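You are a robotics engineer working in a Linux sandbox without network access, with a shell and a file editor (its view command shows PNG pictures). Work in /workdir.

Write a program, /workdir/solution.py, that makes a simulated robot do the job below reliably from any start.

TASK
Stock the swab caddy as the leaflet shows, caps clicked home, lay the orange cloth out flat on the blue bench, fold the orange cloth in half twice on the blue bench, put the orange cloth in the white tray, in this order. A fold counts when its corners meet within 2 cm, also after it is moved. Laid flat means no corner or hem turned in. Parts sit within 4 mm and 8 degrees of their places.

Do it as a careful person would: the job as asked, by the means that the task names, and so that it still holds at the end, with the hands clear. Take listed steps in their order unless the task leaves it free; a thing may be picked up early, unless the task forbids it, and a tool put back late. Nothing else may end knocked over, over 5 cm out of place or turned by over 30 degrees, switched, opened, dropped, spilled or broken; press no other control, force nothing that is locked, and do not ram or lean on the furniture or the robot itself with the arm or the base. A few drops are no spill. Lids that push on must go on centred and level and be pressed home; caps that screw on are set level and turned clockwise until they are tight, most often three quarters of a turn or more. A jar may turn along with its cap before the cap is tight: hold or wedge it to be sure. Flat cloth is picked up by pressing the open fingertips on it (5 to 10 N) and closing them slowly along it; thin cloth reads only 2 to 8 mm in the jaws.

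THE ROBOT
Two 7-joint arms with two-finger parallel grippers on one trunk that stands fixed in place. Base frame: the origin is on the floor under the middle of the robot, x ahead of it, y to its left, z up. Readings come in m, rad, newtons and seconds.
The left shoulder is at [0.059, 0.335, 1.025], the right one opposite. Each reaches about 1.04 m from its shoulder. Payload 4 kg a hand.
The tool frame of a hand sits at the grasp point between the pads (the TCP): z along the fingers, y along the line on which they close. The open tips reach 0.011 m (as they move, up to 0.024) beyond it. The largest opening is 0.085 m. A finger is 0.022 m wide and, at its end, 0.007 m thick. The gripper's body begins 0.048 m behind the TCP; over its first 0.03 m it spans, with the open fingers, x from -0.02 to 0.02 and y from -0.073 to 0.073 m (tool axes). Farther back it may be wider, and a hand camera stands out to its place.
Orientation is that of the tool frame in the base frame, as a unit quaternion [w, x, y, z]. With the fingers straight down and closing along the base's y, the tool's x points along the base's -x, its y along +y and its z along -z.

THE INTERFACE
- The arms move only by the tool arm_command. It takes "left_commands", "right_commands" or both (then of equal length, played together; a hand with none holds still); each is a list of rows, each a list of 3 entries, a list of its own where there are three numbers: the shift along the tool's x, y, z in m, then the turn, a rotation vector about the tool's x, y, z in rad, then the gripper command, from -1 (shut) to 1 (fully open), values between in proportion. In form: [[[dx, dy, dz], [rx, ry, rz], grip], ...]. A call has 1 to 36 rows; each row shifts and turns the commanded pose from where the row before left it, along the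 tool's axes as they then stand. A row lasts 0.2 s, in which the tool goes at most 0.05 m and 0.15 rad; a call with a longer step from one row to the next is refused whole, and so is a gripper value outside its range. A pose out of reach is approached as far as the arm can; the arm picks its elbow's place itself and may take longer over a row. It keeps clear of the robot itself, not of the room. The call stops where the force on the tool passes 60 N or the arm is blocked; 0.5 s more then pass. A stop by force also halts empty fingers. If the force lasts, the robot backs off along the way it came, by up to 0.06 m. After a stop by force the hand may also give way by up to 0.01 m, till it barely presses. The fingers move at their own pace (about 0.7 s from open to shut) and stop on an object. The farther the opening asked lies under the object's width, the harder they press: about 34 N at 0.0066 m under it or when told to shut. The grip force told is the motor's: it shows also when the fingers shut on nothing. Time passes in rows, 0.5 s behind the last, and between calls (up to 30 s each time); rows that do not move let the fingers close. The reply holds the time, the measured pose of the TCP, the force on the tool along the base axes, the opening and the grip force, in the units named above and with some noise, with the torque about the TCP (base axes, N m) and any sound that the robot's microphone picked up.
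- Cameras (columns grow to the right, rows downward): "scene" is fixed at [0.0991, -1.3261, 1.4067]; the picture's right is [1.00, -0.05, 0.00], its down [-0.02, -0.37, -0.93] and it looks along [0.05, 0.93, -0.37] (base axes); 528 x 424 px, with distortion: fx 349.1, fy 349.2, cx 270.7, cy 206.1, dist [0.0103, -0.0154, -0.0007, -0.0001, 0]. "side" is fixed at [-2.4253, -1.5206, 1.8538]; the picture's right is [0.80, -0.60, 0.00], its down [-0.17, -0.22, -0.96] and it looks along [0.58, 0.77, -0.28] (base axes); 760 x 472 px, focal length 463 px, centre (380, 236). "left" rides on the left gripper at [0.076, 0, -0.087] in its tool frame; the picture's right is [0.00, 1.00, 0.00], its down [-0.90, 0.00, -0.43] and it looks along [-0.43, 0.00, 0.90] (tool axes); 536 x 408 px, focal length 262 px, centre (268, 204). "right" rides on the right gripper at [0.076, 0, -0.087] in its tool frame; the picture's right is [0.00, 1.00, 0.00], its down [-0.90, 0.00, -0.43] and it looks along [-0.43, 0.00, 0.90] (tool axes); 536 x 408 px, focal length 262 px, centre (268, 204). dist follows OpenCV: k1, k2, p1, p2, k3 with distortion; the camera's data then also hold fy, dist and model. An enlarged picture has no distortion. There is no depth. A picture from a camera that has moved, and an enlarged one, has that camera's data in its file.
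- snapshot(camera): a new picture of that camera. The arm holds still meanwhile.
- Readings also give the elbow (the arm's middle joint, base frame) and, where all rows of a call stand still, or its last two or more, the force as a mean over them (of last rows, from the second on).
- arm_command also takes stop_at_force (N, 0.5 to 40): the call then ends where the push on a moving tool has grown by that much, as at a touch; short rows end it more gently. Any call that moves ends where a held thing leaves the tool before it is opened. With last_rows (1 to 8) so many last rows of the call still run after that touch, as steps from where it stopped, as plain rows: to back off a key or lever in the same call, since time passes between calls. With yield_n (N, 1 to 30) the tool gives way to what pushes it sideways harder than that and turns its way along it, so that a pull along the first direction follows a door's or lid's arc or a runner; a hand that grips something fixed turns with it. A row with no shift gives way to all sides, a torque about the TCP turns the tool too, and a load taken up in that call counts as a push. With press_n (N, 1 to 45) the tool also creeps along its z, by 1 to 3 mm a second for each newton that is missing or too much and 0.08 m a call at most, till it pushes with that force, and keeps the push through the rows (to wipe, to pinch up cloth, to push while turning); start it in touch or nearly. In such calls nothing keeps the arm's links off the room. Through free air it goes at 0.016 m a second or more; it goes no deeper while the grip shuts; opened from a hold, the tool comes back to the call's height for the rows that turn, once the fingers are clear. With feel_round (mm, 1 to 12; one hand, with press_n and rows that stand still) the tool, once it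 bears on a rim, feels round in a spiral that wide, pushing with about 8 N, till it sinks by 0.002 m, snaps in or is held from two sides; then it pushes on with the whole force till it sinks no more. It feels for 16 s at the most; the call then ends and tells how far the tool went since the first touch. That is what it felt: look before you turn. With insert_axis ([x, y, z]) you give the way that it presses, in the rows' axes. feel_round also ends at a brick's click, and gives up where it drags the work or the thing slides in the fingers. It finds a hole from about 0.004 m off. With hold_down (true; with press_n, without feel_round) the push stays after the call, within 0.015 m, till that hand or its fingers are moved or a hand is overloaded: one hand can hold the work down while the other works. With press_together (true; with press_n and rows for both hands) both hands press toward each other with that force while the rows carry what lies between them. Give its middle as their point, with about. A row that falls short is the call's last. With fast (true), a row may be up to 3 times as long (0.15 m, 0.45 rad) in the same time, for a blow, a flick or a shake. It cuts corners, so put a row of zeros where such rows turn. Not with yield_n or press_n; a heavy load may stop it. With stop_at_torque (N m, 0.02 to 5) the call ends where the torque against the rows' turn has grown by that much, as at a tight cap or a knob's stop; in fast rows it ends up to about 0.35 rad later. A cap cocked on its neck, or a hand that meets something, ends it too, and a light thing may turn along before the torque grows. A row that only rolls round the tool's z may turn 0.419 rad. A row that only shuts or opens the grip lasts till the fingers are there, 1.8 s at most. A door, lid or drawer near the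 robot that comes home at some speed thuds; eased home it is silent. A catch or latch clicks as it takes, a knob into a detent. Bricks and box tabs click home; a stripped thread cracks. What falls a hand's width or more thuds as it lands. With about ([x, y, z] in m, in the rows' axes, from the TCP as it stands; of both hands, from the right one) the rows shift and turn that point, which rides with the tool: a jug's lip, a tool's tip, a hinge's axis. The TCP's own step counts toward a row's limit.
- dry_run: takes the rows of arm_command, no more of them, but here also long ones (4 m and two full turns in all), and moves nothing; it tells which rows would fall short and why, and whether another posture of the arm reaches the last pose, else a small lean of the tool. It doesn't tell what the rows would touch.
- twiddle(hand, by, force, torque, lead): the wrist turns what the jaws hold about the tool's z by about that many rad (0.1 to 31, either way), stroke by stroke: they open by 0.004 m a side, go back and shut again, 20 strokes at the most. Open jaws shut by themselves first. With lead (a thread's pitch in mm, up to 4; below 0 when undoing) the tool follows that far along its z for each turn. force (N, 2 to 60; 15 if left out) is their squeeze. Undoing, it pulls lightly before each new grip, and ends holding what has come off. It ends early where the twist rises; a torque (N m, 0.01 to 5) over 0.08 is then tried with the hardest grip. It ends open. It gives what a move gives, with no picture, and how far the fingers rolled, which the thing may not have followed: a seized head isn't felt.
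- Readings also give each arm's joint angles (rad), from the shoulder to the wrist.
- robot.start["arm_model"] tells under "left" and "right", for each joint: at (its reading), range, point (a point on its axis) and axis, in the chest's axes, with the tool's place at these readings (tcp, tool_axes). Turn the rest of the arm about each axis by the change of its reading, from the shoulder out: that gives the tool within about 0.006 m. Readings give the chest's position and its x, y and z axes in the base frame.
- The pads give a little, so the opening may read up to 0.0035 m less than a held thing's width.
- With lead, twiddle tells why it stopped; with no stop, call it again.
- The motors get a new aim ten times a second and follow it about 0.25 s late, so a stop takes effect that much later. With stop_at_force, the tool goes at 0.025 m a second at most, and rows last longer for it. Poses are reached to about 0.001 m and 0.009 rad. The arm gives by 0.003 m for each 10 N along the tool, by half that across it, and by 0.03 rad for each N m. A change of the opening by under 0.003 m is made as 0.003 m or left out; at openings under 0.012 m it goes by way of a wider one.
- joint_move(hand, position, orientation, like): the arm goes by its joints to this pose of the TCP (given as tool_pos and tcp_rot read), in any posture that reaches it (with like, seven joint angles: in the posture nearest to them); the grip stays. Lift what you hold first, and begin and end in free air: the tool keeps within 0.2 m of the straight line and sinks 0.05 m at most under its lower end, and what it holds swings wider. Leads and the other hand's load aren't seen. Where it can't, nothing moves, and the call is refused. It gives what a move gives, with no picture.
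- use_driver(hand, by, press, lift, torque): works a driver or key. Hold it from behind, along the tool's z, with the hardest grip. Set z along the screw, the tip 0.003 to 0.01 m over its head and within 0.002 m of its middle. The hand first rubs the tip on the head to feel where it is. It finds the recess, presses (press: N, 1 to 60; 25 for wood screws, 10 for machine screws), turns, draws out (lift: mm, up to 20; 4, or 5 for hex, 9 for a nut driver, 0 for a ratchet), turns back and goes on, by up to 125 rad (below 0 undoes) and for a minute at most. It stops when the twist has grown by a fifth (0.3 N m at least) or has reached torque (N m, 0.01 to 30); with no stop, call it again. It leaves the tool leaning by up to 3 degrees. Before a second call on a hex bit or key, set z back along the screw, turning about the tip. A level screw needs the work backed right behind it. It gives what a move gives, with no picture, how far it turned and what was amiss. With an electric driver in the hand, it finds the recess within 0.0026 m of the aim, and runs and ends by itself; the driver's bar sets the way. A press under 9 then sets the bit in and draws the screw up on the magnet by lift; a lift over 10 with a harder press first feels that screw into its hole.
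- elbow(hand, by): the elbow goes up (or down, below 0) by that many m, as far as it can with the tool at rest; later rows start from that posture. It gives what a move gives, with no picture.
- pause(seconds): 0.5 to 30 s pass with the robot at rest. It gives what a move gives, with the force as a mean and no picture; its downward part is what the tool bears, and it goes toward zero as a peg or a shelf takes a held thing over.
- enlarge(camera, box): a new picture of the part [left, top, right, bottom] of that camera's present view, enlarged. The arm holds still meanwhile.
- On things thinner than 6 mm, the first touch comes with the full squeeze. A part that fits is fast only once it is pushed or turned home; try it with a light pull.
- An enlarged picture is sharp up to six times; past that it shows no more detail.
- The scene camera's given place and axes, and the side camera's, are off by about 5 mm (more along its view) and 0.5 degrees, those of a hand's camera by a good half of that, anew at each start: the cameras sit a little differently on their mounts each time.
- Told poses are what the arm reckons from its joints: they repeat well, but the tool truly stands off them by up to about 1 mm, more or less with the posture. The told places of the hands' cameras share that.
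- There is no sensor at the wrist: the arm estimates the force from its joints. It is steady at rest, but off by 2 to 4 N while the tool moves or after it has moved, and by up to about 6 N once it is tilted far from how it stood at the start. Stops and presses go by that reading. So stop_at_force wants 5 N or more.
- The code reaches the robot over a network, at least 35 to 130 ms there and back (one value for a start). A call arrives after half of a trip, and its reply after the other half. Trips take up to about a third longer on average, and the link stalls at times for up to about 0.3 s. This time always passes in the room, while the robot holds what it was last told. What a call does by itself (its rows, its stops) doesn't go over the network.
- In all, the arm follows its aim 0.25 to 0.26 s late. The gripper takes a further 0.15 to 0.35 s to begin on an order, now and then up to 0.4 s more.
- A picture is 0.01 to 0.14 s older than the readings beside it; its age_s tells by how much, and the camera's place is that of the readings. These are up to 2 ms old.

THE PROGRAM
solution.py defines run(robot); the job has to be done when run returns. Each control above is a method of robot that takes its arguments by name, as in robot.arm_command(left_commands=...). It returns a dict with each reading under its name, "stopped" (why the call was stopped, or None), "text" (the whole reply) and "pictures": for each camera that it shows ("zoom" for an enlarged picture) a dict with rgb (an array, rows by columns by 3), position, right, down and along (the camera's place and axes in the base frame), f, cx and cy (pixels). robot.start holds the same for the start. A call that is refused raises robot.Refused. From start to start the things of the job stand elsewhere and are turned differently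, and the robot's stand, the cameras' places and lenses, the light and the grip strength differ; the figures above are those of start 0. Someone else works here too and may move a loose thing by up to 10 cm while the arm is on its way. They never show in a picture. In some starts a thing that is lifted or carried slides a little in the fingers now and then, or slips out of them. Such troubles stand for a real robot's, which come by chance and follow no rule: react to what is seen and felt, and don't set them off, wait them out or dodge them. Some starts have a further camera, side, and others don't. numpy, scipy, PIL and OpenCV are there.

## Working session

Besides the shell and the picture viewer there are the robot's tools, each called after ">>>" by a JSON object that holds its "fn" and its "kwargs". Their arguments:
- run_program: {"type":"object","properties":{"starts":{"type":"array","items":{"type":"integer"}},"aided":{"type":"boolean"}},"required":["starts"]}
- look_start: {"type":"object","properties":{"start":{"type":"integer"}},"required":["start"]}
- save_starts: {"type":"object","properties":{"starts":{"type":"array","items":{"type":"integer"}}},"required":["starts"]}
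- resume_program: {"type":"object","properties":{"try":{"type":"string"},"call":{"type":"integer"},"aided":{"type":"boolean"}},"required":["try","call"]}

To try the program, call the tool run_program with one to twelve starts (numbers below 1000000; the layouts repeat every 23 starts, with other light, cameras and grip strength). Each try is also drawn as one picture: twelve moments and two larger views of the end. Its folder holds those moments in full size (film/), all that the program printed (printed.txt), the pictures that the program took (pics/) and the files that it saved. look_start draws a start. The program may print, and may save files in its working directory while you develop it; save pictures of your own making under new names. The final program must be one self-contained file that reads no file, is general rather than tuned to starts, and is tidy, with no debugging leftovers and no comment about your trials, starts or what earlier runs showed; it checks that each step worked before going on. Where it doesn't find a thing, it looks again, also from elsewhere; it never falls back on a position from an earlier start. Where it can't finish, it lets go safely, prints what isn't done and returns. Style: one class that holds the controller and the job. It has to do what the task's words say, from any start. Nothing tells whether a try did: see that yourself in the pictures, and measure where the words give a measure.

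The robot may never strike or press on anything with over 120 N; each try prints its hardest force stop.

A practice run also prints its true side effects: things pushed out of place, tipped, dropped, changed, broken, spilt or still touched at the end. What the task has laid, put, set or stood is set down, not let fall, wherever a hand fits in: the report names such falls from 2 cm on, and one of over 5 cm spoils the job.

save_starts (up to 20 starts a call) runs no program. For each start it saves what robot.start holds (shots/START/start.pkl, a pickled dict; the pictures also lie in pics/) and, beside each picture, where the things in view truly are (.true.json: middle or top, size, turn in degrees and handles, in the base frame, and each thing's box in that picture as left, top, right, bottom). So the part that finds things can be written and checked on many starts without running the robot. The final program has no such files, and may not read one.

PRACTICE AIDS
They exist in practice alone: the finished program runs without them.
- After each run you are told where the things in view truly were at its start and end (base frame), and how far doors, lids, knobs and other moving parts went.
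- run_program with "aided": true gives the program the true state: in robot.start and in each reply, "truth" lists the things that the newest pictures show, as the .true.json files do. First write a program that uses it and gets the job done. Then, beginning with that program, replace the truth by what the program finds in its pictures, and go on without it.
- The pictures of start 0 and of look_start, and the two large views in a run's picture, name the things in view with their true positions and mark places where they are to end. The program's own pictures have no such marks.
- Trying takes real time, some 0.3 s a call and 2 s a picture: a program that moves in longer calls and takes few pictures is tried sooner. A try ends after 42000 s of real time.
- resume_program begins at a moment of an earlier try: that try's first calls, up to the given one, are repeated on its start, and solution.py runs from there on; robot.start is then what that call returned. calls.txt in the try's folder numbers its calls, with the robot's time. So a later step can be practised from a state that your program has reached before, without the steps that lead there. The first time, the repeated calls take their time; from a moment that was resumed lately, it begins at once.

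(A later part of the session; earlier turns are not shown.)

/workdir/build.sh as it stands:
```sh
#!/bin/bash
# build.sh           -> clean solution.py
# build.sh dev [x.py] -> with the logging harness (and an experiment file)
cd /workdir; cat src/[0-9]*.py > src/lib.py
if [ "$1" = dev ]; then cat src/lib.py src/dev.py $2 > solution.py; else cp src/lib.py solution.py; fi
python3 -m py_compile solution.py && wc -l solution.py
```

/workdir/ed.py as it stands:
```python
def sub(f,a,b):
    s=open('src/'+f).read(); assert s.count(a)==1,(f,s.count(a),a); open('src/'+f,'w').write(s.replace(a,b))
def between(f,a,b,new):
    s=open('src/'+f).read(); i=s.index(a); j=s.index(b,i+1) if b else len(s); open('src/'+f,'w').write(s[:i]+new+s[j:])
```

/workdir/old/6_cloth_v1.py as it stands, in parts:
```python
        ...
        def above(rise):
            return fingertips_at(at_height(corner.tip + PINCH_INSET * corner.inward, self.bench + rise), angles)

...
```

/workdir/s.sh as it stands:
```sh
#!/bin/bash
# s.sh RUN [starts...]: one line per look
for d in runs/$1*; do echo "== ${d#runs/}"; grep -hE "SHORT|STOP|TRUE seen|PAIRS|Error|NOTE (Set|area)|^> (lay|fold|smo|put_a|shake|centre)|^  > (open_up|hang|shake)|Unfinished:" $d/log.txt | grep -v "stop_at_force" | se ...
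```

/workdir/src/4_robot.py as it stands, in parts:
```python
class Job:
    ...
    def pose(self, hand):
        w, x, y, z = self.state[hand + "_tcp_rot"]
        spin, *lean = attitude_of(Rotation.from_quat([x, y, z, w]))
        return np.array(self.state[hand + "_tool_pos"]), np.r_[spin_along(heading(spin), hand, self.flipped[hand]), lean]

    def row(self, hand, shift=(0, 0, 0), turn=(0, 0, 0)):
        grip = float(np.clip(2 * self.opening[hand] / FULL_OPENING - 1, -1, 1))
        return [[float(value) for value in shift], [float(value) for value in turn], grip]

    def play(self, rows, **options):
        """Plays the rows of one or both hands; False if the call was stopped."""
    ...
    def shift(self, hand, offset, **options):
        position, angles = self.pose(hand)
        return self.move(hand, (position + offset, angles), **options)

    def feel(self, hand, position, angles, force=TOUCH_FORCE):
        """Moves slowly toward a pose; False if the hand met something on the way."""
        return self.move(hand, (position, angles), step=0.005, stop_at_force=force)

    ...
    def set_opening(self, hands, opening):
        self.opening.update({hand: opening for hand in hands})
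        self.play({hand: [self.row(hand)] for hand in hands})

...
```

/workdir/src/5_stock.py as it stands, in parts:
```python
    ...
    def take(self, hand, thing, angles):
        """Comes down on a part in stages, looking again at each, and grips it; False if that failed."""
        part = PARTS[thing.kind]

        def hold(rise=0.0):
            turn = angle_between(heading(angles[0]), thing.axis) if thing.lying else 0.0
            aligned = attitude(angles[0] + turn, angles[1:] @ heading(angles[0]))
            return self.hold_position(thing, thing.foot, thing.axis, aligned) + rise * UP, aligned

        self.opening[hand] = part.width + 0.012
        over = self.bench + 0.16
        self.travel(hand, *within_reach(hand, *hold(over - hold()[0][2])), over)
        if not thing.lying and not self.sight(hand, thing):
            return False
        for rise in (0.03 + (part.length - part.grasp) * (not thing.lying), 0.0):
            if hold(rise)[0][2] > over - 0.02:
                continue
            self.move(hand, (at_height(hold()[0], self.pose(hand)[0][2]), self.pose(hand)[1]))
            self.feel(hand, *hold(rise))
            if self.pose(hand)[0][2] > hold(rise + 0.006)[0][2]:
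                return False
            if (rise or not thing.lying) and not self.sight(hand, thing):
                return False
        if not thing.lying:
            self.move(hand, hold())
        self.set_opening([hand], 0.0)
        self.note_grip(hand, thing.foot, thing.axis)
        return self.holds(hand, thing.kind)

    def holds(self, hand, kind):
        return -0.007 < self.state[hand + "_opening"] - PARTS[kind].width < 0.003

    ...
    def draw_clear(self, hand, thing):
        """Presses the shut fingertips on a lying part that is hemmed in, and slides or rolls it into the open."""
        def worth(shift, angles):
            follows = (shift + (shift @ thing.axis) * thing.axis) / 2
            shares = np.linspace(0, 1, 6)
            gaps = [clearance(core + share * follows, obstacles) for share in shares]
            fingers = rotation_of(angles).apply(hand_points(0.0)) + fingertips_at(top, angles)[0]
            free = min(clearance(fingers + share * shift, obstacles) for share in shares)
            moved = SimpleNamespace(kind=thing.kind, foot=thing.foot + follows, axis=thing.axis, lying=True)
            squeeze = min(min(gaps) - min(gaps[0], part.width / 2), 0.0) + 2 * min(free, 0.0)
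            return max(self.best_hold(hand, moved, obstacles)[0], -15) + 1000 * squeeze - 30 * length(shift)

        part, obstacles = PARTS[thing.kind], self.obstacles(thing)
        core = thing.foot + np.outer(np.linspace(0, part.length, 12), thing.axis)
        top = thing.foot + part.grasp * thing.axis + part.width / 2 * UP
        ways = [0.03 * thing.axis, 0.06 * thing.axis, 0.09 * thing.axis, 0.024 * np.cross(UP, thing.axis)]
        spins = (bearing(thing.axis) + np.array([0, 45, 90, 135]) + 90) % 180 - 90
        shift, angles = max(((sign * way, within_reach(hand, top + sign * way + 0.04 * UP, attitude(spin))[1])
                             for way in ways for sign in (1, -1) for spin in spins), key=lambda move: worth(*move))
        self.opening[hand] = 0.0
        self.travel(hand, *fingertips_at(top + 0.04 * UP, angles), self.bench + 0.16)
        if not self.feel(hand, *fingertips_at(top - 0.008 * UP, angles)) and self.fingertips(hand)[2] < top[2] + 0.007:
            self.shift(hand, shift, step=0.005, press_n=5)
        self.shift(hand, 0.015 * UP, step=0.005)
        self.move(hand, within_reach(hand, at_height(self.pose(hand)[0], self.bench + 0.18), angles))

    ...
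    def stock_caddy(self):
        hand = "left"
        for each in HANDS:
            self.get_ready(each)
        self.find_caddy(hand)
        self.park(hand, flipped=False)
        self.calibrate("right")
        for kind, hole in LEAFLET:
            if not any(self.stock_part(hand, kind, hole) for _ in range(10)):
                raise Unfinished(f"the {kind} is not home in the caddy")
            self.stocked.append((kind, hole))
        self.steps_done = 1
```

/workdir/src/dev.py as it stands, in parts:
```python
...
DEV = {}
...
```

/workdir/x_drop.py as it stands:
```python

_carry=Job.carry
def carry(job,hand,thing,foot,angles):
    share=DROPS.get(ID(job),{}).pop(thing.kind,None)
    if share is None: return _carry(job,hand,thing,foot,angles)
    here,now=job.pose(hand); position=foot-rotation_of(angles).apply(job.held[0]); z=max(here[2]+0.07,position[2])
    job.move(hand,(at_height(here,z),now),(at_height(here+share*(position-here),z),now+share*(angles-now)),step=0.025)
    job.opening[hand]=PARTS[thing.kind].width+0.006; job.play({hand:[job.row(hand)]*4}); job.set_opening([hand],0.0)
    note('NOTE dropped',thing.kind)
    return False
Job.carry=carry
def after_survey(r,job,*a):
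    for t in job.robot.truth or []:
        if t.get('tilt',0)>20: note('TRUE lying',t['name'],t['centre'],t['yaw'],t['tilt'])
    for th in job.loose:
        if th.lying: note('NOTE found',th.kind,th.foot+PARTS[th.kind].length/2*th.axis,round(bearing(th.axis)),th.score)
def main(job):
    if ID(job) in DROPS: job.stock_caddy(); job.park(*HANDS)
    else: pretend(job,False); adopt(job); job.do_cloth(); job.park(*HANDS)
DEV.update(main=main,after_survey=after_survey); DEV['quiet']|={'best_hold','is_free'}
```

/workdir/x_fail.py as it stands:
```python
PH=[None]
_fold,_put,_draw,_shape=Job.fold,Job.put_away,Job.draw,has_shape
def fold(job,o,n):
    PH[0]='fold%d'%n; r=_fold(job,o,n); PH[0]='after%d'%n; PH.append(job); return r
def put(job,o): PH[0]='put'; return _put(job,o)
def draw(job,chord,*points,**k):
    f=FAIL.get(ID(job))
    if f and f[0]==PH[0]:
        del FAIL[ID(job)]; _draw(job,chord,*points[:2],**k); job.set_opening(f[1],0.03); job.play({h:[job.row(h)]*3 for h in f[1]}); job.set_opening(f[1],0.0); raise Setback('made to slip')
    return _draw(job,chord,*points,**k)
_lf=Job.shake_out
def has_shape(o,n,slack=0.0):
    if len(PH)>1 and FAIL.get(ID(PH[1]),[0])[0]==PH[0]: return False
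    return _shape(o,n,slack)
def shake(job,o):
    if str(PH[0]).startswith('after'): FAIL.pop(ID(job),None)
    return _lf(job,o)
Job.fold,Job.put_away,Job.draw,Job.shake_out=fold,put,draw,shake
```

View /workdir/v/m.png

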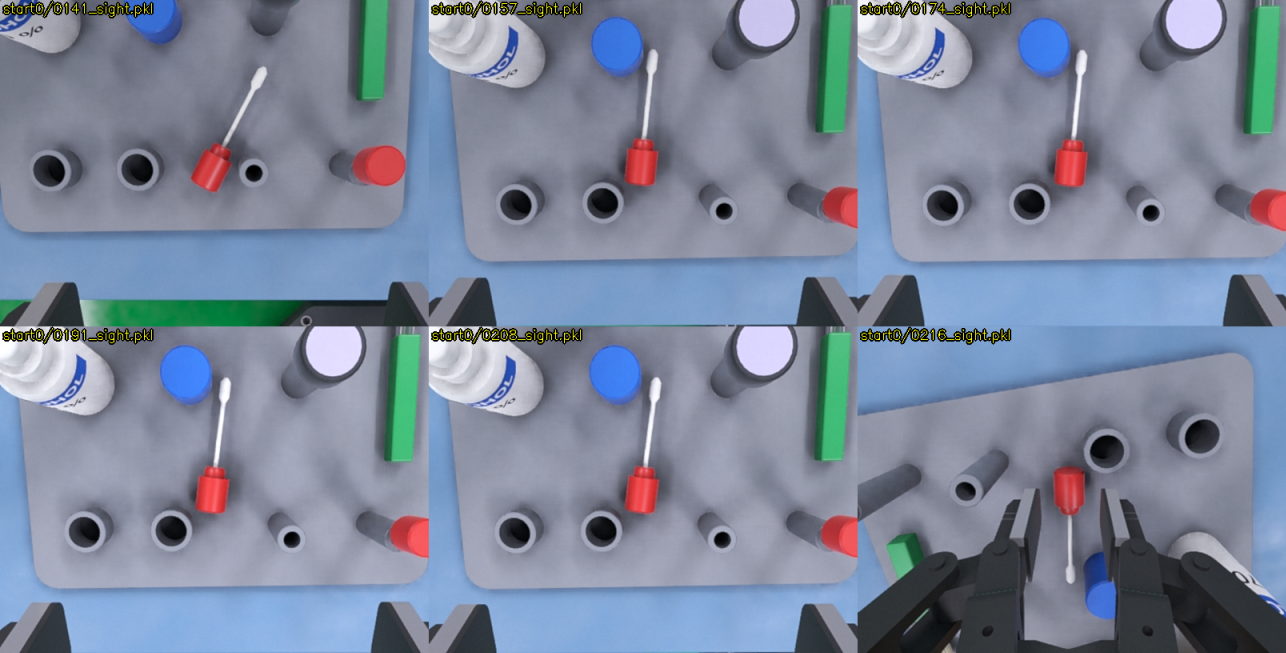

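```bash
cd /workdir && python3 - <<'EOF'
from ed import *
sub('5_stock.py','''            self.feel(hand, *hold(rise))
            if self.pose(hand)[0][2] > hold(rise + 0.006)[0][2]:
                return False
            if (rise''','''            if not self.come_down(hand, *hold(rise)):
                self.set_opening([hand], part.width + 0.005)
                if not self.come_down(hand, *hold(rise)):
                    return False
            if (rise''')
sub('5_stock.py','''    def holds(self, hand, kind):''','''    def come_down(self, hand, position, angles):
        """Lowers the hand gently to a pose; False if something keeps it well above."""
        self.feel(hand, position, angles)
        return self.pose(hand)[0][2] < position[2] + 0.006

    def holds(self, hand, kind):''')
sub('5_stock.py','''            self.shift(hand, shift, step=0.005, press_n=5)
''','''            self.play({hand: [self.row(hand)] * 5}, press_n=5)
            self.shift(hand, shift, step=0.005, press_n=5)
''')
sub('5_stock.py','for _ in range(10)):','for _ in range(12)):')
EOF
cat > x1.py <<'EOF'
DROPS={0:{'swab':0.25,'cap':0.7},9:{'swab':0.1,'vial':0.3},11:{'torch':0.3,'tube':0.5}}
FAIL={6:('put',['left','right']),12:('after0',),13:('fold1',['left']),14:('fold0',['left','right'])}
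DEV['quiet']|={'over_tray','way_into_tray','come_down'}
EOF
./build.sh dev "x_cl.py x1.py x_drop.py x_fail.py"
```

```text
1828 solution.py
```

>>> {"fn": "run_program", "kwargs": {"starts": [0,9,11,6,12,13,14], "aided": true}}

```text
start 0: the program ran to its end; ended at 1865 s after 973 calls; force stops 0; side effects: none; picture: runs/072_start0/film.png
truly, at the start (base frame, m): alcohol spray middle [0.685, 0.375, 0.799], turned -90.0 degrees; swab tube middle [0.6, 0.375, 0.785], turned -90.0 degrees; swab tube middle [0.6, 0.325, 0.785], turned -90.0 degrees; inspection torch middle [0.685, 0.25, 0.79], turned -90.0 degrees; die brush middle [0.689, 0.19, 0.754], turned -90.0 degrees; test strip vial middle [0.733, 0.33, 0.776], turned -90.0 degrees; spray cap middle [0.685, 0.312, 0.762], turned -90.0 degrees; test swab middle [0.599, 0.258, 0.786], turned -90.0 degrees; test swab middle [0.602, 0.204, 0.786], turned -90.0 degrees; orange cloth middle [0.745, -0.081, 0.76], its own corners [[0.823, -0.037, 0.741], [0.801, -0.12, 0.741], [0.777, -0.109, 0.786], [0.709, 0.019, 0.741]], 24% lying open; blue bench top [0.81, 0.05, 0.74], turned -90.0 degrees; white tray top [0.756, -0.316, 0.744], turned -116.0 degrees; caddy board middle [0.71, 0.29, 0.769], turned -90.0 degrees; swab caddy middle [0.81, 0.29, 0.765], turned -90.0 degrees
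truly, at the end (base frame, m): alcohol spray middle [0.814, 0.36, 0.805], turned -106.0 degrees; swab tube middle [0.826, 0.308, 0.791], turned -90.0 degrees; swab tube middle [0.825, 0.262, 0.791], turned -92.0 degrees; inspection torch middle [0.686, 0.253, 0.79], turned -91.0 degrees; die brush middle [0.688, 0.194, 0.754], turned -91.0 degrees; test strip vial middle [0.735, 0.333, 0.776], turned -91.0 degrees; spray cap middle [0.64, 0.396, 0.762], turned -80.0 degrees; test swab middle [0.826, 0.308, 0.811], turned 44.0 degrees; test swab middle [0.825, 0.262, 0.811], turned -97.0 degrees; orange cloth middle [0.745, -0.081, 0.76], its own corners [[0.823, -0.037, 0.741], [0.801, -0.12, 0.741], [0.777, -0.109, 0.786], [0.709, 0.019, 0.741]], 24% lying open; white tray top [0.756, -0.316, 0.744], turned -116.0 degrees; caddy board middle [0.711, 0.293, 0.769], turned -91.0 degrees; swab caddy middle [0.812, 0.292, 0.765], turned -91.0 degrees; caddy leaflet middle [1.007, 0.407, 0.873], turned -89.0 degrees; cloth tray middle [0.756, -0.316, 0.752], turned -116.0 degrees; pink mailer left inner wall middle [0.785, 0.324, 0.501], turned to 0.0 degrees (shut 90.0, open 0.0)
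truly, parts that move: pink mailer left inner wall turns from 90 (shut) to 0 (open) degrees: 0 at the start, 0 to 0 on the way, 0 at the end; pink mailer left outer wall turns from 90 (shut) to 0 (open) degrees: -0 at the start, -0 to -0 on the way, -0 at the end; pink mailer back wall turns from 90 (shut) to 0 (open) degrees: -0 at the start, -0 to -0 on the way, -0 at the end

start 9: the program ran to its end; ended at 998 s after 666 calls; force stops 0; side effects: none; picture: runs/072_start9/film.png
truly, at the start (base frame, m): alcohol spray middle [0.685, 0.375, 0.799], turned -90.0 degrees; swab tube middle [0.6, 0.375, 0.785], turned -90.0 degrees; swab tube middle [0.6, 0.325, 0.785], turned -90.0 degrees; inspection torch middle [0.685, 0.25, 0.79], turned -90.0 degrees; die brush middle [0.689, 0.19, 0.754], turned -90.0 degrees; test strip vial middle [0.733, 0.33, 0.776], turned -90.0 degrees; spray cap middle [0.685, 0.312, 0.762], turned -90.0 degrees; test swab middle [0.6, 0.257, 0.786], turned -90.0 degrees; test swab middle [0.603, 0.204, 0.786], turned -90.0 degrees; orange cloth middle [0.745, -0.082, 0.76], its own corners [[0.823, -0.037, 0.741], [0.801, -0.12, 0.741], [0.777, -0.111, 0.785], [0.708, 0.019, 0.741]], 24% lying open; blue bench top [0.81, 0.05, 0.74], turned -90.0 degrees; white tray top [0.728, -0.435, 0.744], turned -91.0 degrees; caddy board middle [0.71, 0.29, 0.769], turned -90.0 degrees; swab caddy middle [0.81, 0.29, 0.765], turned -90.0 degrees; cloth tray middle [0.728, -0.435, 0.752], turned -91.0 degrees
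truly, at the end (base frame, m): alcohol spray middle [0.81, 0.354, 0.805], turned -92.0 degrees; swab tube middle [0.822, 0.302, 0.791], turned -81.0 degrees; swab tube middle [0.821, 0.256, 0.791], turned -92.0 degrees; inspection torch middle [0.819, 0.209, 0.796], turned -89.0 degrees; die brush middle [0.784, 0.234, 0.805], turned -92.0 degrees; test strip vial middle [0.786, 0.28, 0.782], turned -146.0 degrees; spray cap middle [0.81, 0.354, 0.847], turned -92.0 degrees; test swab middle [0.825, 0.302, 0.817], turned 72.0 degrees; test swab middle [0.821, 0.256, 0.811], turned -91.0 degrees; orange cloth middle [0.745, -0.082, 0.76], its own corners [[0.823, -0.037, 0.741], [0.801, -0.12, 0.741], [0.777, -0.111, 0.785], [0.708, 0.019, 0.741]], 24% lying open; blue bench top [0.81, 0.05, 0.74], turned -90.0 degrees; white tray top [0.728, -0.435, 0.744], turned -91.0 degrees; caddy board middle [0.708, 0.289, 0.769], turned -91.0 degrees; cloth tray middle [0.728, -0.435, 0.752], turned -91.0 degrees; swab caddy middle [0.808, 0.286, 0.765], turned -92.0 degrees
truly, parts that move: pink mailer front wall turns from 90 (shut) to 0 (open) degrees: 0 at the start, 0 to 0 on the way, 0 at the end

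start 11: the program ran to its end; ended at 176 s after 122 calls; force stops 0; side effects: none; picture: runs/072_start11/film.png
truly, at the start (base frame, m): alcohol spray middle [0.685, 0.375, 0.799], turned -90.0 degrees; swab tube middle [0.6, 0.375, 0.785], turned -90.0 degrees; swab tube middle [0.6, 0.325, 0.785], turned -90.0 degrees; inspection torch middle [0.685, 0.25, 0.79], turned -90.0 degrees; die brush middle [0.689, 0.19, 0.754], turned -90.0 degrees; test strip vial middle [0.733, 0.33, 0.776], turned -90.0 degrees; spray cap middle [0.685, 0.312, 0.762], turned -90.0 degrees; test swab middle [0.6, 0.257, 0.786], turned -90.0 degrees; test swab middle [0.603, 0.204, 0.786], turned -90.0 degrees; orange cloth middle [0.745, -0.082, 0.76], its own corners [[0.823, -0.037, 0.741], [0.801, -0.12, 0.741], [0.777, -0.111, 0.785], [0.708, 0.019, 0.741]], 24% lying open; blue bench top [0.81, 0.05, 0.74], turned -90.0 degrees; white tray top [0.741, -0.379, 0.744], turned -114.0 degrees
truly, at the end (base frame, m): alcohol spray middle [0.685, 0.375, 0.799], turned -90.0 degrees; swab tube middle [0.704, 0.34, 0.785], turned -89.0 degrees; swab tube middle [0.824, 0.306, 0.791], turned -90.0 degrees; inspection torch middle [0.685, 0.25, 0.79], turned -90.0 degrees; die brush middle [0.689, 0.19, 0.754], turned -90.0 degrees; test strip vial middle [0.733, 0.33, 0.776], turned -90.0 degrees; spray cap middle [0.685, 0.312, 0.762], turned -90.0 degrees; test swab middle [0.6, 0.257, 0.786], turned -90.0 degrees; test swab middle [0.603, 0.204, 0.786], turned -90.0 degrees; orange cloth middle [0.745, -0.082, 0.76], its own corners [[0.823, -0.037, 0.741], [0.801, -0.12, 0.741], [0.777, -0.111, 0.785], [0.708, 0.019, 0.741]], 24% lying open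; blue bench top [0.81, 0.05, 0.74], turned -90.0 degrees; white tray top [0.741, -0.379, 0.744], turned -114.0 degrees; cloth tray middle [0.741, -0.379, 0.752], turned -114.0 degrees; caddy board middle [0.71, 0.29, 0.769], turned -90.0 degrees
truly, parts that move: pink mailer left inner wall turns from 90 (shut) to 0 (open) degrees: 0 at the start, 0 to 0 on the way, 0 at the end; pink mailer left front ear turns from 90 (shut) to 0 (open) degrees: -0 at the start, -0 to -0 on the way, -0 at the end; pink mailer left outer wall turns from 90 (shut) to 0 (open) degrees: -0 at the start, -0 to -0 on the way, -0 at the end

start 6: the program ran to its end; ended at 1095 s after 591 calls; force stops 0; side effects: none; picture: runs/072_start6/film.png
truly, at the start (base frame, m): alcohol spray middle [0.685, 0.375, 0.799], turned -90.0 degrees; swab tube middle [0.6, 0.375, 0.785], turned -90.0 degrees; swab tube middle [0.6, 0.325, 0.785], turned -90.0 degrees; inspection torch middle [0.685, 0.25, 0.79], turned -90.0 degrees; die brush middle [0.689, 0.19, 0.754], turned -90.0 degrees; test strip vial middle [0.733, 0.33, 0.776], turned -90.0 degrees; spray cap middle [0.685, 0.312, 0.762], turned -90.0 degrees; test swab middle [0.6, 0.257, 0.786], turned -90.0 degrees; test swab middle [0.603, 0.204, 0.786], turned -90.0 degrees; orange cloth middle [0.745, -0.082, 0.76], its own corners [[0.823, -0.037, 0.741], [0.801, -0.12, 0.741], [0.777, -0.111, 0.785], [0.708, 0.019, 0.741]], 24% lying open; blue bench top [0.81, 0.05, 0.74], turned -90.0 degrees; white tray top [0.724, -0.369, 0.744], turned -74.0 degrees; caddy board middle [0.71, 0.29, 0.769], turned -90.0 degrees; swab caddy middle [0.81, 0.29, 0.765], turned -90.0 degrees
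truly, at the end (base frame, m): alcohol spray middle [0.685, 0.375, 0.799], turned -90.0 degrees; swab tube middle [0.6, 0.375, 0.785], turned -90.0 degrees; swab tube middle [0.6, 0.325, 0.785], turned -90.0 degrees; inspection torch middle [0.685, 0.25, 0.79], turned -90.0 degrees; die brush middle [0.689, 0.19, 0.754], turned -90.0 degrees; spray cap middle [0.685, 0.312, 0.762], turned -90.0 degrees; orange cloth middle [0.723, -0.375, 0.748], its own corners [[0.673, -0.451, 0.752], [0.67, -0.46, 0.745], [0.67, -0.459, 0.747], [0.673, -0.451, 0.749]], 27% lying open; blue bench top [0.81, 0.05, 0.74], turned -90.0 degrees; white tray top [0.724, -0.369, 0.744], turned -74.0 degrees; caddy board middle [0.71, 0.29, 0.769], turned -90.0 degrees; cloth tray middle [0.724, -0.369, 0.752], turned -74.0 degrees; swab caddy middle [0.81, 0.29, 0.765], turned -90.0 degrees
truly, parts that move: pink mailer right front ear turns from 90 (shut) to 0 (open) degrees: -0 at the start, -0 to -0 on the way, -0 at the end; pink mailer front wall turns from 90 (shut) to 0 (open) degrees: 0 at the start, 0 to 0 on the way, 0 at the end; pink mailer back wall turns from 90 (shut) to 0 (open) degrees: -0 at the start, -0 to -0 on the way, -0 at the end; pink mailer lid turns from 90 (shut) to 0 (open) degrees: -0 at the start, -0 to -0 on the way, -0 at the end; pink mailer left front ear turns from 90 (shut) to 0 (open) degrees: -0 at the start, -0 to -0 on the way, -0 at the end

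start 12: the program ran to its end; ended at 2155 s after 1066 calls; force stops 0; side effects: none; picture: runs/072_start12/film.png
truly, at the start (base frame, m): alcohol spray middle [0.685, 0.375, 0.799], turned -90.0 degrees; swab tube middle [0.6, 0.375, 0.785], turned -90.0 degrees; swab tube middle [0.6, 0.325, 0.785], turned -90.0 degrees; inspection torch middle [0.685, 0.25, 0.79], turned -90.0 degrees; die brush middle [0.689, 0.19, 0.754], turned -90.0 degrees; test strip vial middle [0.733, 0.33, 0.776], turned -90.0 degrees; spray cap middle [0.685, 0.312, 0.762], turned -90.0 degrees; test swab middle [0.6, 0.257, 0.786], turned -90.0 degrees; test swab middle [0.603, 0.204, 0.786], turned -90.0 degrees; orange cloth middle [0.745, -0.082, 0.76], its own corners [[0.823, -0.037, 0.741], [0.801, -0.12, 0.741], [0.777, -0.111, 0.785], [0.708, 0.019, 0.741]], 24% lying open; blue bench top [0.81, 0.05, 0.74], turned -90.0 degrees; white tray top [0.697, -0.402, 0.744], turned -66.0 degrees; caddy board middle [0.71, 0.29, 0.769], turned -90.0 degrees; cloth tray middle [0.697, -0.402, 0.752], turned -66.0 degrees; swab caddy middle [0.81, 0.29, 0.765], turned -90.0 degrees
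truly, at the end (base frame, m): alcohol spray middle [0.685, 0.375, 0.799], turned -90.0 degrees; swab tube middle [0.6, 0.375, 0.785], turned -90.0 degrees; swab tube middle [0.6, 0.325, 0.785], turned -90.0 degrees; inspection torch middle [0.685, 0.25, 0.79], turned -90.0 degrees; die brush middle [0.689, 0.19, 0.754], turned -90.0 degrees; test strip vial middle [0.733, 0.33, 0.776], turned -90.0 degrees; spray cap middle [0.685, 0.312, 0.762], turned -90.0 degrees; test swab middle [0.6, 0.257, 0.786], turned -90.0 degrees; test swab middle [0.603, 0.204, 0.786], turned -90.0 degrees; orange cloth middle [0.729, -0.025, 0.741], its own corners [[0.585, 0.12, 0.741], [0.583, -0.17, 0.741], [0.866, -0.17, 0.758], [0.878, 0.121, 0.749]], 99% lying open; blue bench top [0.81, 0.05, 0.74], turned -90.0 degrees; white tray top [0.697, -0.402, 0.744], turned -66.0 degrees; swab caddy middle [0.81, 0.29, 0.765], turned -90.0 degrees; caddy board middle [0.71, 0.29, 0.769], turned -90.0 degrees; cloth tray middle [0.697, -0.402, 0.752], turned -66.0 degrees; pink mailer middle [0.785, 0.137, 0.501], turned -90.0 degrees
truly, parts that move: pink mailer front wall turns from 90 (shut) to 0 (open) degrees: 0 at the start, 0 to 0 on the way, 0 at the end

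start 13: the program ran to its end; ended at 1324 s after 706 calls; force stops 0; side effects: none; picture: runs/072_start13/film.png
truly, at the start (base frame, m): alcohol spray middle [0.685, 0.375, 0.799], turned -90.0 degrees; swab tube middle [0.6, 0.375, 0.785], turned -90.0 degrees; swab tube middle [0.6, 0.325, 0.785], turned -90.0 degrees; inspection torch middle [0.685, 0.25, 0.79], turned -90.0 degrees; die brush middle [0.689, 0.19, 0.754], turned -90.0 degrees; test strip vial middle [0.733, 0.33, 0.776], turned -90.0 degrees; spray cap middle [0.685, 0.312, 0.762], turned -90.0 degrees; test swab middle [0.599, 0.258, 0.786], turned -90.0 degrees; test swab middle [0.602, 0.204, 0.786], turned -90.0 degrees; orange cloth middle [0.745, -0.081, 0.76], its own corners [[0.823, -0.037, 0.741], [0.801, -0.12, 0.741], [0.777, -0.111, 0.785], [0.708, 0.019, 0.741]], 24% lying open; blue bench top [0.81, 0.05, 0.74], turned -90.0 degrees; white tray top [0.665, -0.369, 0.744], turned -94.0 degrees; caddy board middle [0.71, 0.29, 0.769], turned -90.0 degrees; swab caddy middle [0.81, 0.29, 0.765], turned -90.0 degrees
truly, at the end (base frame, m): alcohol spray middle [0.685, 0.375, 0.799], turned -90.0 degrees; swab tube middle [0.6, 0.375, 0.785], turned -90.0 degrees; swab tube middle [0.6, 0.325, 0.785], turned -90.0 degrees; inspection torch middle [0.685, 0.25, 0.79], turned -90.0 degrees; die brush middle [0.689, 0.19, 0.754], turned -90.0 degrees; test strip vial middle [0.733, 0.33, 0.776], turned -90.0 degrees; spray cap middle [0.685, 0.312, 0.762], turned -90.0 degrees; test swab middle [0.599, 0.258, 0.786], turned -90.0 degrees; test swab middle [0.602, 0.204, 0.786], turned -90.0 degrees; orange cloth middle [0.662, -0.375, 0.748],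 its own corners [[0.576, -0.425, 0.747], [0.576, -0.43, 0.745], [0.587, -0.426, 0.75], [0.578, -0.421, 0.749]], 26% lying open; blue bench top [0.81, 0.05, 0.74], turned -90.0 degrees; white tray top [0.665, -0.369, 0.744], turned -94.0 degrees; cloth tray middle [0.665, -0.369, 0.752], turned -94.0 degrees; caddy board middle [0.71, 0.29, 0.769], turned -90.0 degrees; swab caddy middle [0.81, 0.29, 0.765], turned -90.0 degrees

start 14: the program ran to its end; ended at 391 s after 206 calls; force stops 0; side effects: cad cloth on the floor; picture: runs/072_start14/film.png
truly, at the start (base frame, m): alcohol spray middle [0.685, 0.375, 0.799], turned -90.0 degrees; swab tube middle [0.6, 0.375, 0.785], turned -90.0 degrees; swab tube middle [0.6, 0.325, 0.785], turned -90.0 degrees; inspection torch middle [0.685, 0.25, 0.79], turned -90.0 degrees; die brush middle [0.689, 0.19, 0.754], turned -90.0 degrees; test strip vial middle [0.733, 0.33, 0.776], turned -90.0 degrees; spray cap middle [0.685, 0.312, 0.762], turned -90.0 degrees; test swab middle [0.599, 0.258, 0.786], turned -90.0 degrees; test swab middle [0.602, 0.204, 0.786], turned -90.0 degrees; orange cloth middle [0.745, -0.081, 0.76], its own corners [[0.823, -0.037, 0.741], [0.801, -0.12, 0.741], [0.777, -0.111, 0.785], [0.708, 0.019, 0.741]], 24% lying open; blue bench top [0.81, 0.05, 0.74], turned -90.0 degrees; white tray top [0.718, -0.321, 0.744], turned -79.0 degrees
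truly, at the end (base frame, m): alcohol spray middle [0.685, 0.375, 0.799], turned -90.0 degrees; swab tube middle [0.6, 0.375, 0.785], turned -90.0 degrees; swab tube middle [0.6, 0.325, 0.785], turned -90.0 degrees; inspection torch middle [0.685, 0.25, 0.79], turned -90.0 degrees; die brush middle [0.689, 0.19, 0.754], turned -90.0 degrees; test strip vial middle [0.733, 0.33, 0.776], turned -90.0 degrees; spray cap middle [0.685, 0.312, 0.762], turned -90.0 degrees; test swab middle [0.599, 0.258, 0.786], turned -90.0 degrees; test swab middle [0.602, 0.204, 0.786], turned -90.0 degrees; orange cloth middle [0.485, 0.045, 0.01], its own corners [[0.342, -0.004, 0.008], [0.511, -0.075, 0.008], [0.572, 0.089, 0.001], [0.494, 0.215, 0.002]], 47% lying open; blue bench top [0.81, 0.05, 0.74], turned -90.0 degrees; white tray top [0.718, -0.321, 0.744], turned -79.0 degrees; caddy board middle [0.71, 0.29, 0.769], turned -90.0 degrees; cloth tray middle [0.718, -0.321, 0.752], turned -79.0 degrees; swab caddy middle [0.81, 0.29, 0.765], turned -90.0 degrees
truly, parts that move: pink mailer right outer wall turns from 90 (shut) to 0 (open) degrees: -0 at the start, -0 to -0 on the way, -0 at the end; pink mailer back wall turns from 90 (shut) to 0 (open) degrees: -0 at the start, -0 to -0 on the way, -0 at the end; pink mailer lid turns from 90 (shut) to 0 (open) degrees: -0 at the start, -0 to -0 on the way, -0 at the end; pink mailer left outer wall turns from 90 (shut) to 0 (open) degrees: -0 at the start, -0 to -0 on the way, -0 at the end
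```

```bash
cd /workdir; for s in 12; do ./s.sh 072_start$s | sed -E 's/ top [0-9]+ / /; s/ +/ /g; s/\| //g; s/gaps//' | cut -c1-100 | tail -n +6; done; python3 fs.py 072 | cut -c1-150 | grep -v -e '^ ' -e odd | sed -E 's/held.*sight/sight/'
```

```text
0.67 [234 280 200 314]  [ 3 25 32 8] hang
0.78 [179 301 288 303]  [ 3 2 6 35] 
0.78 [300 299 298 172]  [ 3 10 18 2] hang
1 [297 301 298 298]  [2 3 2 2] fold 0 hang
0.52 [300 146 302 151]  [2 2 3 3] shake_out 
0.3 [ 95 206 123 230]  [ 1 15 2 14] open_up 
0.36 [ 99 282 114 313]  [10 11 3 12] 
0.52 [145 303 163 263]  [ 1 16 8 8] open_up 
0.52 [144 288 167 316]  [ 5 15 2 13] 
0.44 [ 88 331 167 263]  [ 3 5 26 1] shake_out 
0.45 [ 95 215 142 172]  [2 4 3 1] open_up 
0.45 [ 92 318 161 301]  [ 6 5 19 12] 
0.54 [166 263 147 302]  [ 8 23 1 0] open_up 
0.47 [231 164 278 164]  [16 4 4 27] Setback the corner does not jut over the edge
0.47 [231 164 280 165]  [16 4 3 29] shake_out 
0.48 [149 207 160 237]  [ 3 2 7 20] open_up 
0.49 [166 266 130 305]  [ 8 1 19 12] 
0.54 [213 360 218 262]  [66 13 48 2] open_up 
0.55 [233 371 201 298]  [85 16 25 1] 
0.53 [171 391 200 259]  [59 20 48 2] shake_out 
0.37 [143 185 172 221]  [ 3 6 25 18] open_up 
0.38 [189 189 161 248]  [ 7 5 38 29] 
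0.46 [187 133 199 420]  [14 2 3 38] open_up 
0.47 [199 139 191 451]  [16 4 1 14] 
0.49 [177 137 210 417]  [ 2 1 1 44] shake_out 
0.31 [100 217 149 195]  [ 8 3 11 20] open_up 
0.35 [168 213 206 181]  [ 1 2 1 22] 
0.48 [218 101 211 422]  [16 11 1 39] open_up 
0.49 [237 107 193 447]  [26 20 0 6] 
0.49 [228 97 205 431]  [22 22 1 41] shake_out 
0.32 [104 215 149 201]  [ 8 1 17 20] open_up 
0.36 [172 225 199 177]  [ 0 2 3 21] 
0.39 [ 96 262 157 351]  [ 9 7 8 39] open_up 
0.38 [154 309 132 362]  [19 59 5 1] 
0.34 [149 377 36 282]  [ 2 11 1 3] shake_out 
0.48 [159 307 185 207]  [ 1 3 10 38] open_up 
0.48 [159 336 183 205]  [ 2 1 20 28] 
0.5 [170 409 162 219]  [21 47 31 20] shake_out 
0.3 [144 141 193 178]  [ 6 6 39 5] open_up 
0.29 [ 91 232 189 150]  [ 6 2 23 13] 
0.49 [187 424 163 192]  [11 43 32 15] open_up 
0.5 [198 433 134 216]  [10 48 8 11] 
0.96 [289 290 291 294]  [ 5 15 1 24] smooth 
0.94 [292 271 290 302]  [ 4 10 2 6] 
0.96 [294 279 292 300]  [ 5 13 2 6] 
0.96 [294 298 280 292]  [ 6 4 13 0] hang
0.98 [295 296 295 298]  [4 8 4 1] smooth <run_path>.Unfinished: the cloth is not folded in the tray
072_start12  0 depth 15.3 sight [-2 -2] [0 0] low moved [0 0] [-2  0] top-low [-7 -3  2] [ 1 -2  1]
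072_start13  0 depth 22.0 sight [-3 -2] [-1 -2] low moved [-4  0] [0 0] top-low [3 1 1] [-3  5  2]
072_start13  1 depth 22.1 sight [-1 -1] low moved [-1  0] [0 0] top-low [1 5 3] [-1  5  3]
072_start6   0 depth 12.3 sight [0 2] [ 2 -1] low moved [-5  0] [0 0] top-low [2 3 2] [-2  5  2]
072_start6   1 depth 12.8 sight [ 4 -2] low moved [0 0] [0 0] top-low [ 3 -1  3] [-2  4  3]
072_start6   0 depth 12.7 sight [0 2] [ 3 -1] low moved [-5  2] [-1  1] top-low [ 1 -1  2] [ 3  5 13]
072_start6   1 depth 17.7 sight [1 0] low moved [ 0 -1] [0 0] top-low [2 7 3] [0 8 4]
```

```bash
cd /workdir && cat > cs.sh <<'EOF'
#!/bin/bash
# one line per attempt at a caddy step
for r in "$@"; do echo == $r; grep -E "NOTE dropped|TRUE lying|^ {0,2}> stock_part|^    < (take|insert|is_home)|^ +> (move_aside|draw_clear)|^      +< take|Unfinished:|HEARD|STOP" runs/$r/log.txt | grep -v -e stop_at_force -e "lying die" | sed -E 's/ +/ /g; s/\{kind=([a-z]+) foot=\[ ?([0-9.]{5})[0-9]* +([-0-9.]{5}).*lying=(True|False).*/\1 \2 \3 \4/; s/ left//; s/^ (#[0-9]+) .*(HEARD|STOP)/\1 \2/; s/[<>] //; s/TRUE lying //; s/True/T/g; s/False/F/g' | cut -c1-70 | awk '/stock_part/{printf "\n%s:",$2;next} {printf "%s |",$0}'; echo; done
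EOF
chmod +x cs.sh; ./cs.sh 072_start0 072_start9 072_start11
```

```text
== 072_start0

tube: take T | insert T | is_home T |
tube: take T | insert T | is_home T |
swab: take T |#106 HEARD thud | NOTE dropped swab | insert F | is_home F |
swab: test swab (0.666, 0.31, 0.757) -158 90 | move_aside swab 0.680 0.272 T | take T |
swab: test swab (0.669, 0.06, 0.749) 180 90 | take T |#166 HEARD snap | insert T | is_home T |
swab: take T |#196 HEARD snap | insert T | is_home T |
spray: take T | insert T | is_home T |
cap: take T |#239 HEARD thud | NOTE dropped cap | insert F | is_home F |
cap: spray cap (0.622, 0.362, 0.761) -17 90 | draw_clear cap 0.626 0.375 T |
cap: spray cap (0.624, 0.361, 0.762) -18 90 | take T | insert F |
cap: spray cap (0.624, 0.364, 0.761) -18 90 | take T | insert F |
cap: spray cap (0.624, 0.366, 0.761) -21 90 | take T | insert F |
cap: spray cap (0.625, 0.368, 0.761) -23 90 | take T | insert F |
cap: spray cap (0.626, 0.37, 0.761) -23 90 | draw_clear cap 0.633 0.382 T |
cap: spray cap (0.625, 0.369, 0.762) -25 90 | draw_clear cap 0.630 0.382 T |
cap: spray cap (0.637, 0.397, 0.762) -75 180 | take T | insert F |
cap: spray cap (0.637, 0.396, 0.762) -75 180 | take T | insert F |
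cap: spray cap (0.639, 0.397, 0.762) -77 180 | take T |#862 STOP stopped in row 7 (left hand): the held thing the tool; the c | insert F | is_home F |
cap: spray cap (0.639, 0.396, 0.762) -79 180 | take T | insert F |<run_path>.Unfinished: the cap is not home in the caddy |
== 072_start9

tube: take T | insert T | is_home T |
tube: take T | insert T | is_home T |
swab: take T |#106 HEARD thud | NOTE dropped swab | insert F | is_home F |
swab: test swab (0.607, 0.269, 0.757) -145 90 | draw_clear swab 0.629 0.238 T |
swab: test swab (0.607, 0.267, 0.757) -145 90 | take T |#161 STOP stopped in row 3 (left hand): the arm was blocked (hand on s |#173 STOP stopped in row 3 (left hand): the arm was blocked (hand on s |#185 STOP stopped in row 3 (left hand): the arm was blocked (hand on s |#204 STOP stopped in row 3 (left hand): the arm was blocked; the comma |#216 STOP stopped in row 3 (left hand): the arm was blocked; the comma |#228 STOP stopped in row 3 (left hand): the arm was blocked; the comma |#239 STOP stopped in row 3 (left hand): the arm was blocked; the comma | insert F |
swab: test swab (0.606, 0.266, 0.757) -147 90 | draw_clear swab 0.628 0.235 T |
swab: test swab (0.606, 0.266, 0.757) -148 90 | move_aside swab 0.628 0.235 T | take T |
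swab: test swab (0.66, 0.091, 0.749) -90 90 | take T |#322 STOP stopped in row 3 (left hand): the arm was blocked (hand on s |#334 STOP stopped in row 3 (left hand): the arm was blocked (hand on s |#346 STOP stopped in row 3 (left hand): the arm was blocked (hand on s | insert T | is_home T |
swab: take T |#376 HEARD snap | insert T | is_home T |
spray: take T | insert T | is_home T |
cap: take T |#428 HEARD snap | insert T | is_home T |
torch: take T | insert T | is_home T |
vial: take T | NOTE dropped vial | insert F | is_home F |
vial: test strip vial (0.625, 0.353, 0.759) 0 88 | draw_clear vial 0.627 0.328 T |
vial: test strip vial (0.626, 0.346, 0.759) 1 88 | draw_clear vial 0.627 0.321 T |
vial: test strip vial (0.627, 0.341, 0.759) 3 88 | draw_clear vial 0.630 0.315 T |
vial: test strip vial (0.627, 0.341, 0.759) 4 88 | draw_clear vial 0.630 0.316 T |
vial: test strip vial (0.629, 0.331, 0.759) 4 88 | take T | insert T | is_home T |
brush: move_aside brush 0.639 0.194 T | take T |
brush: take T | insert T | is_home T |
== 072_start11

tube: take T | NOTE dropped tube | insert F | is_home F |
tube: take T | insert T | is_home T |
tube:<run_path>.Unfinished: the tube was not found |
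```

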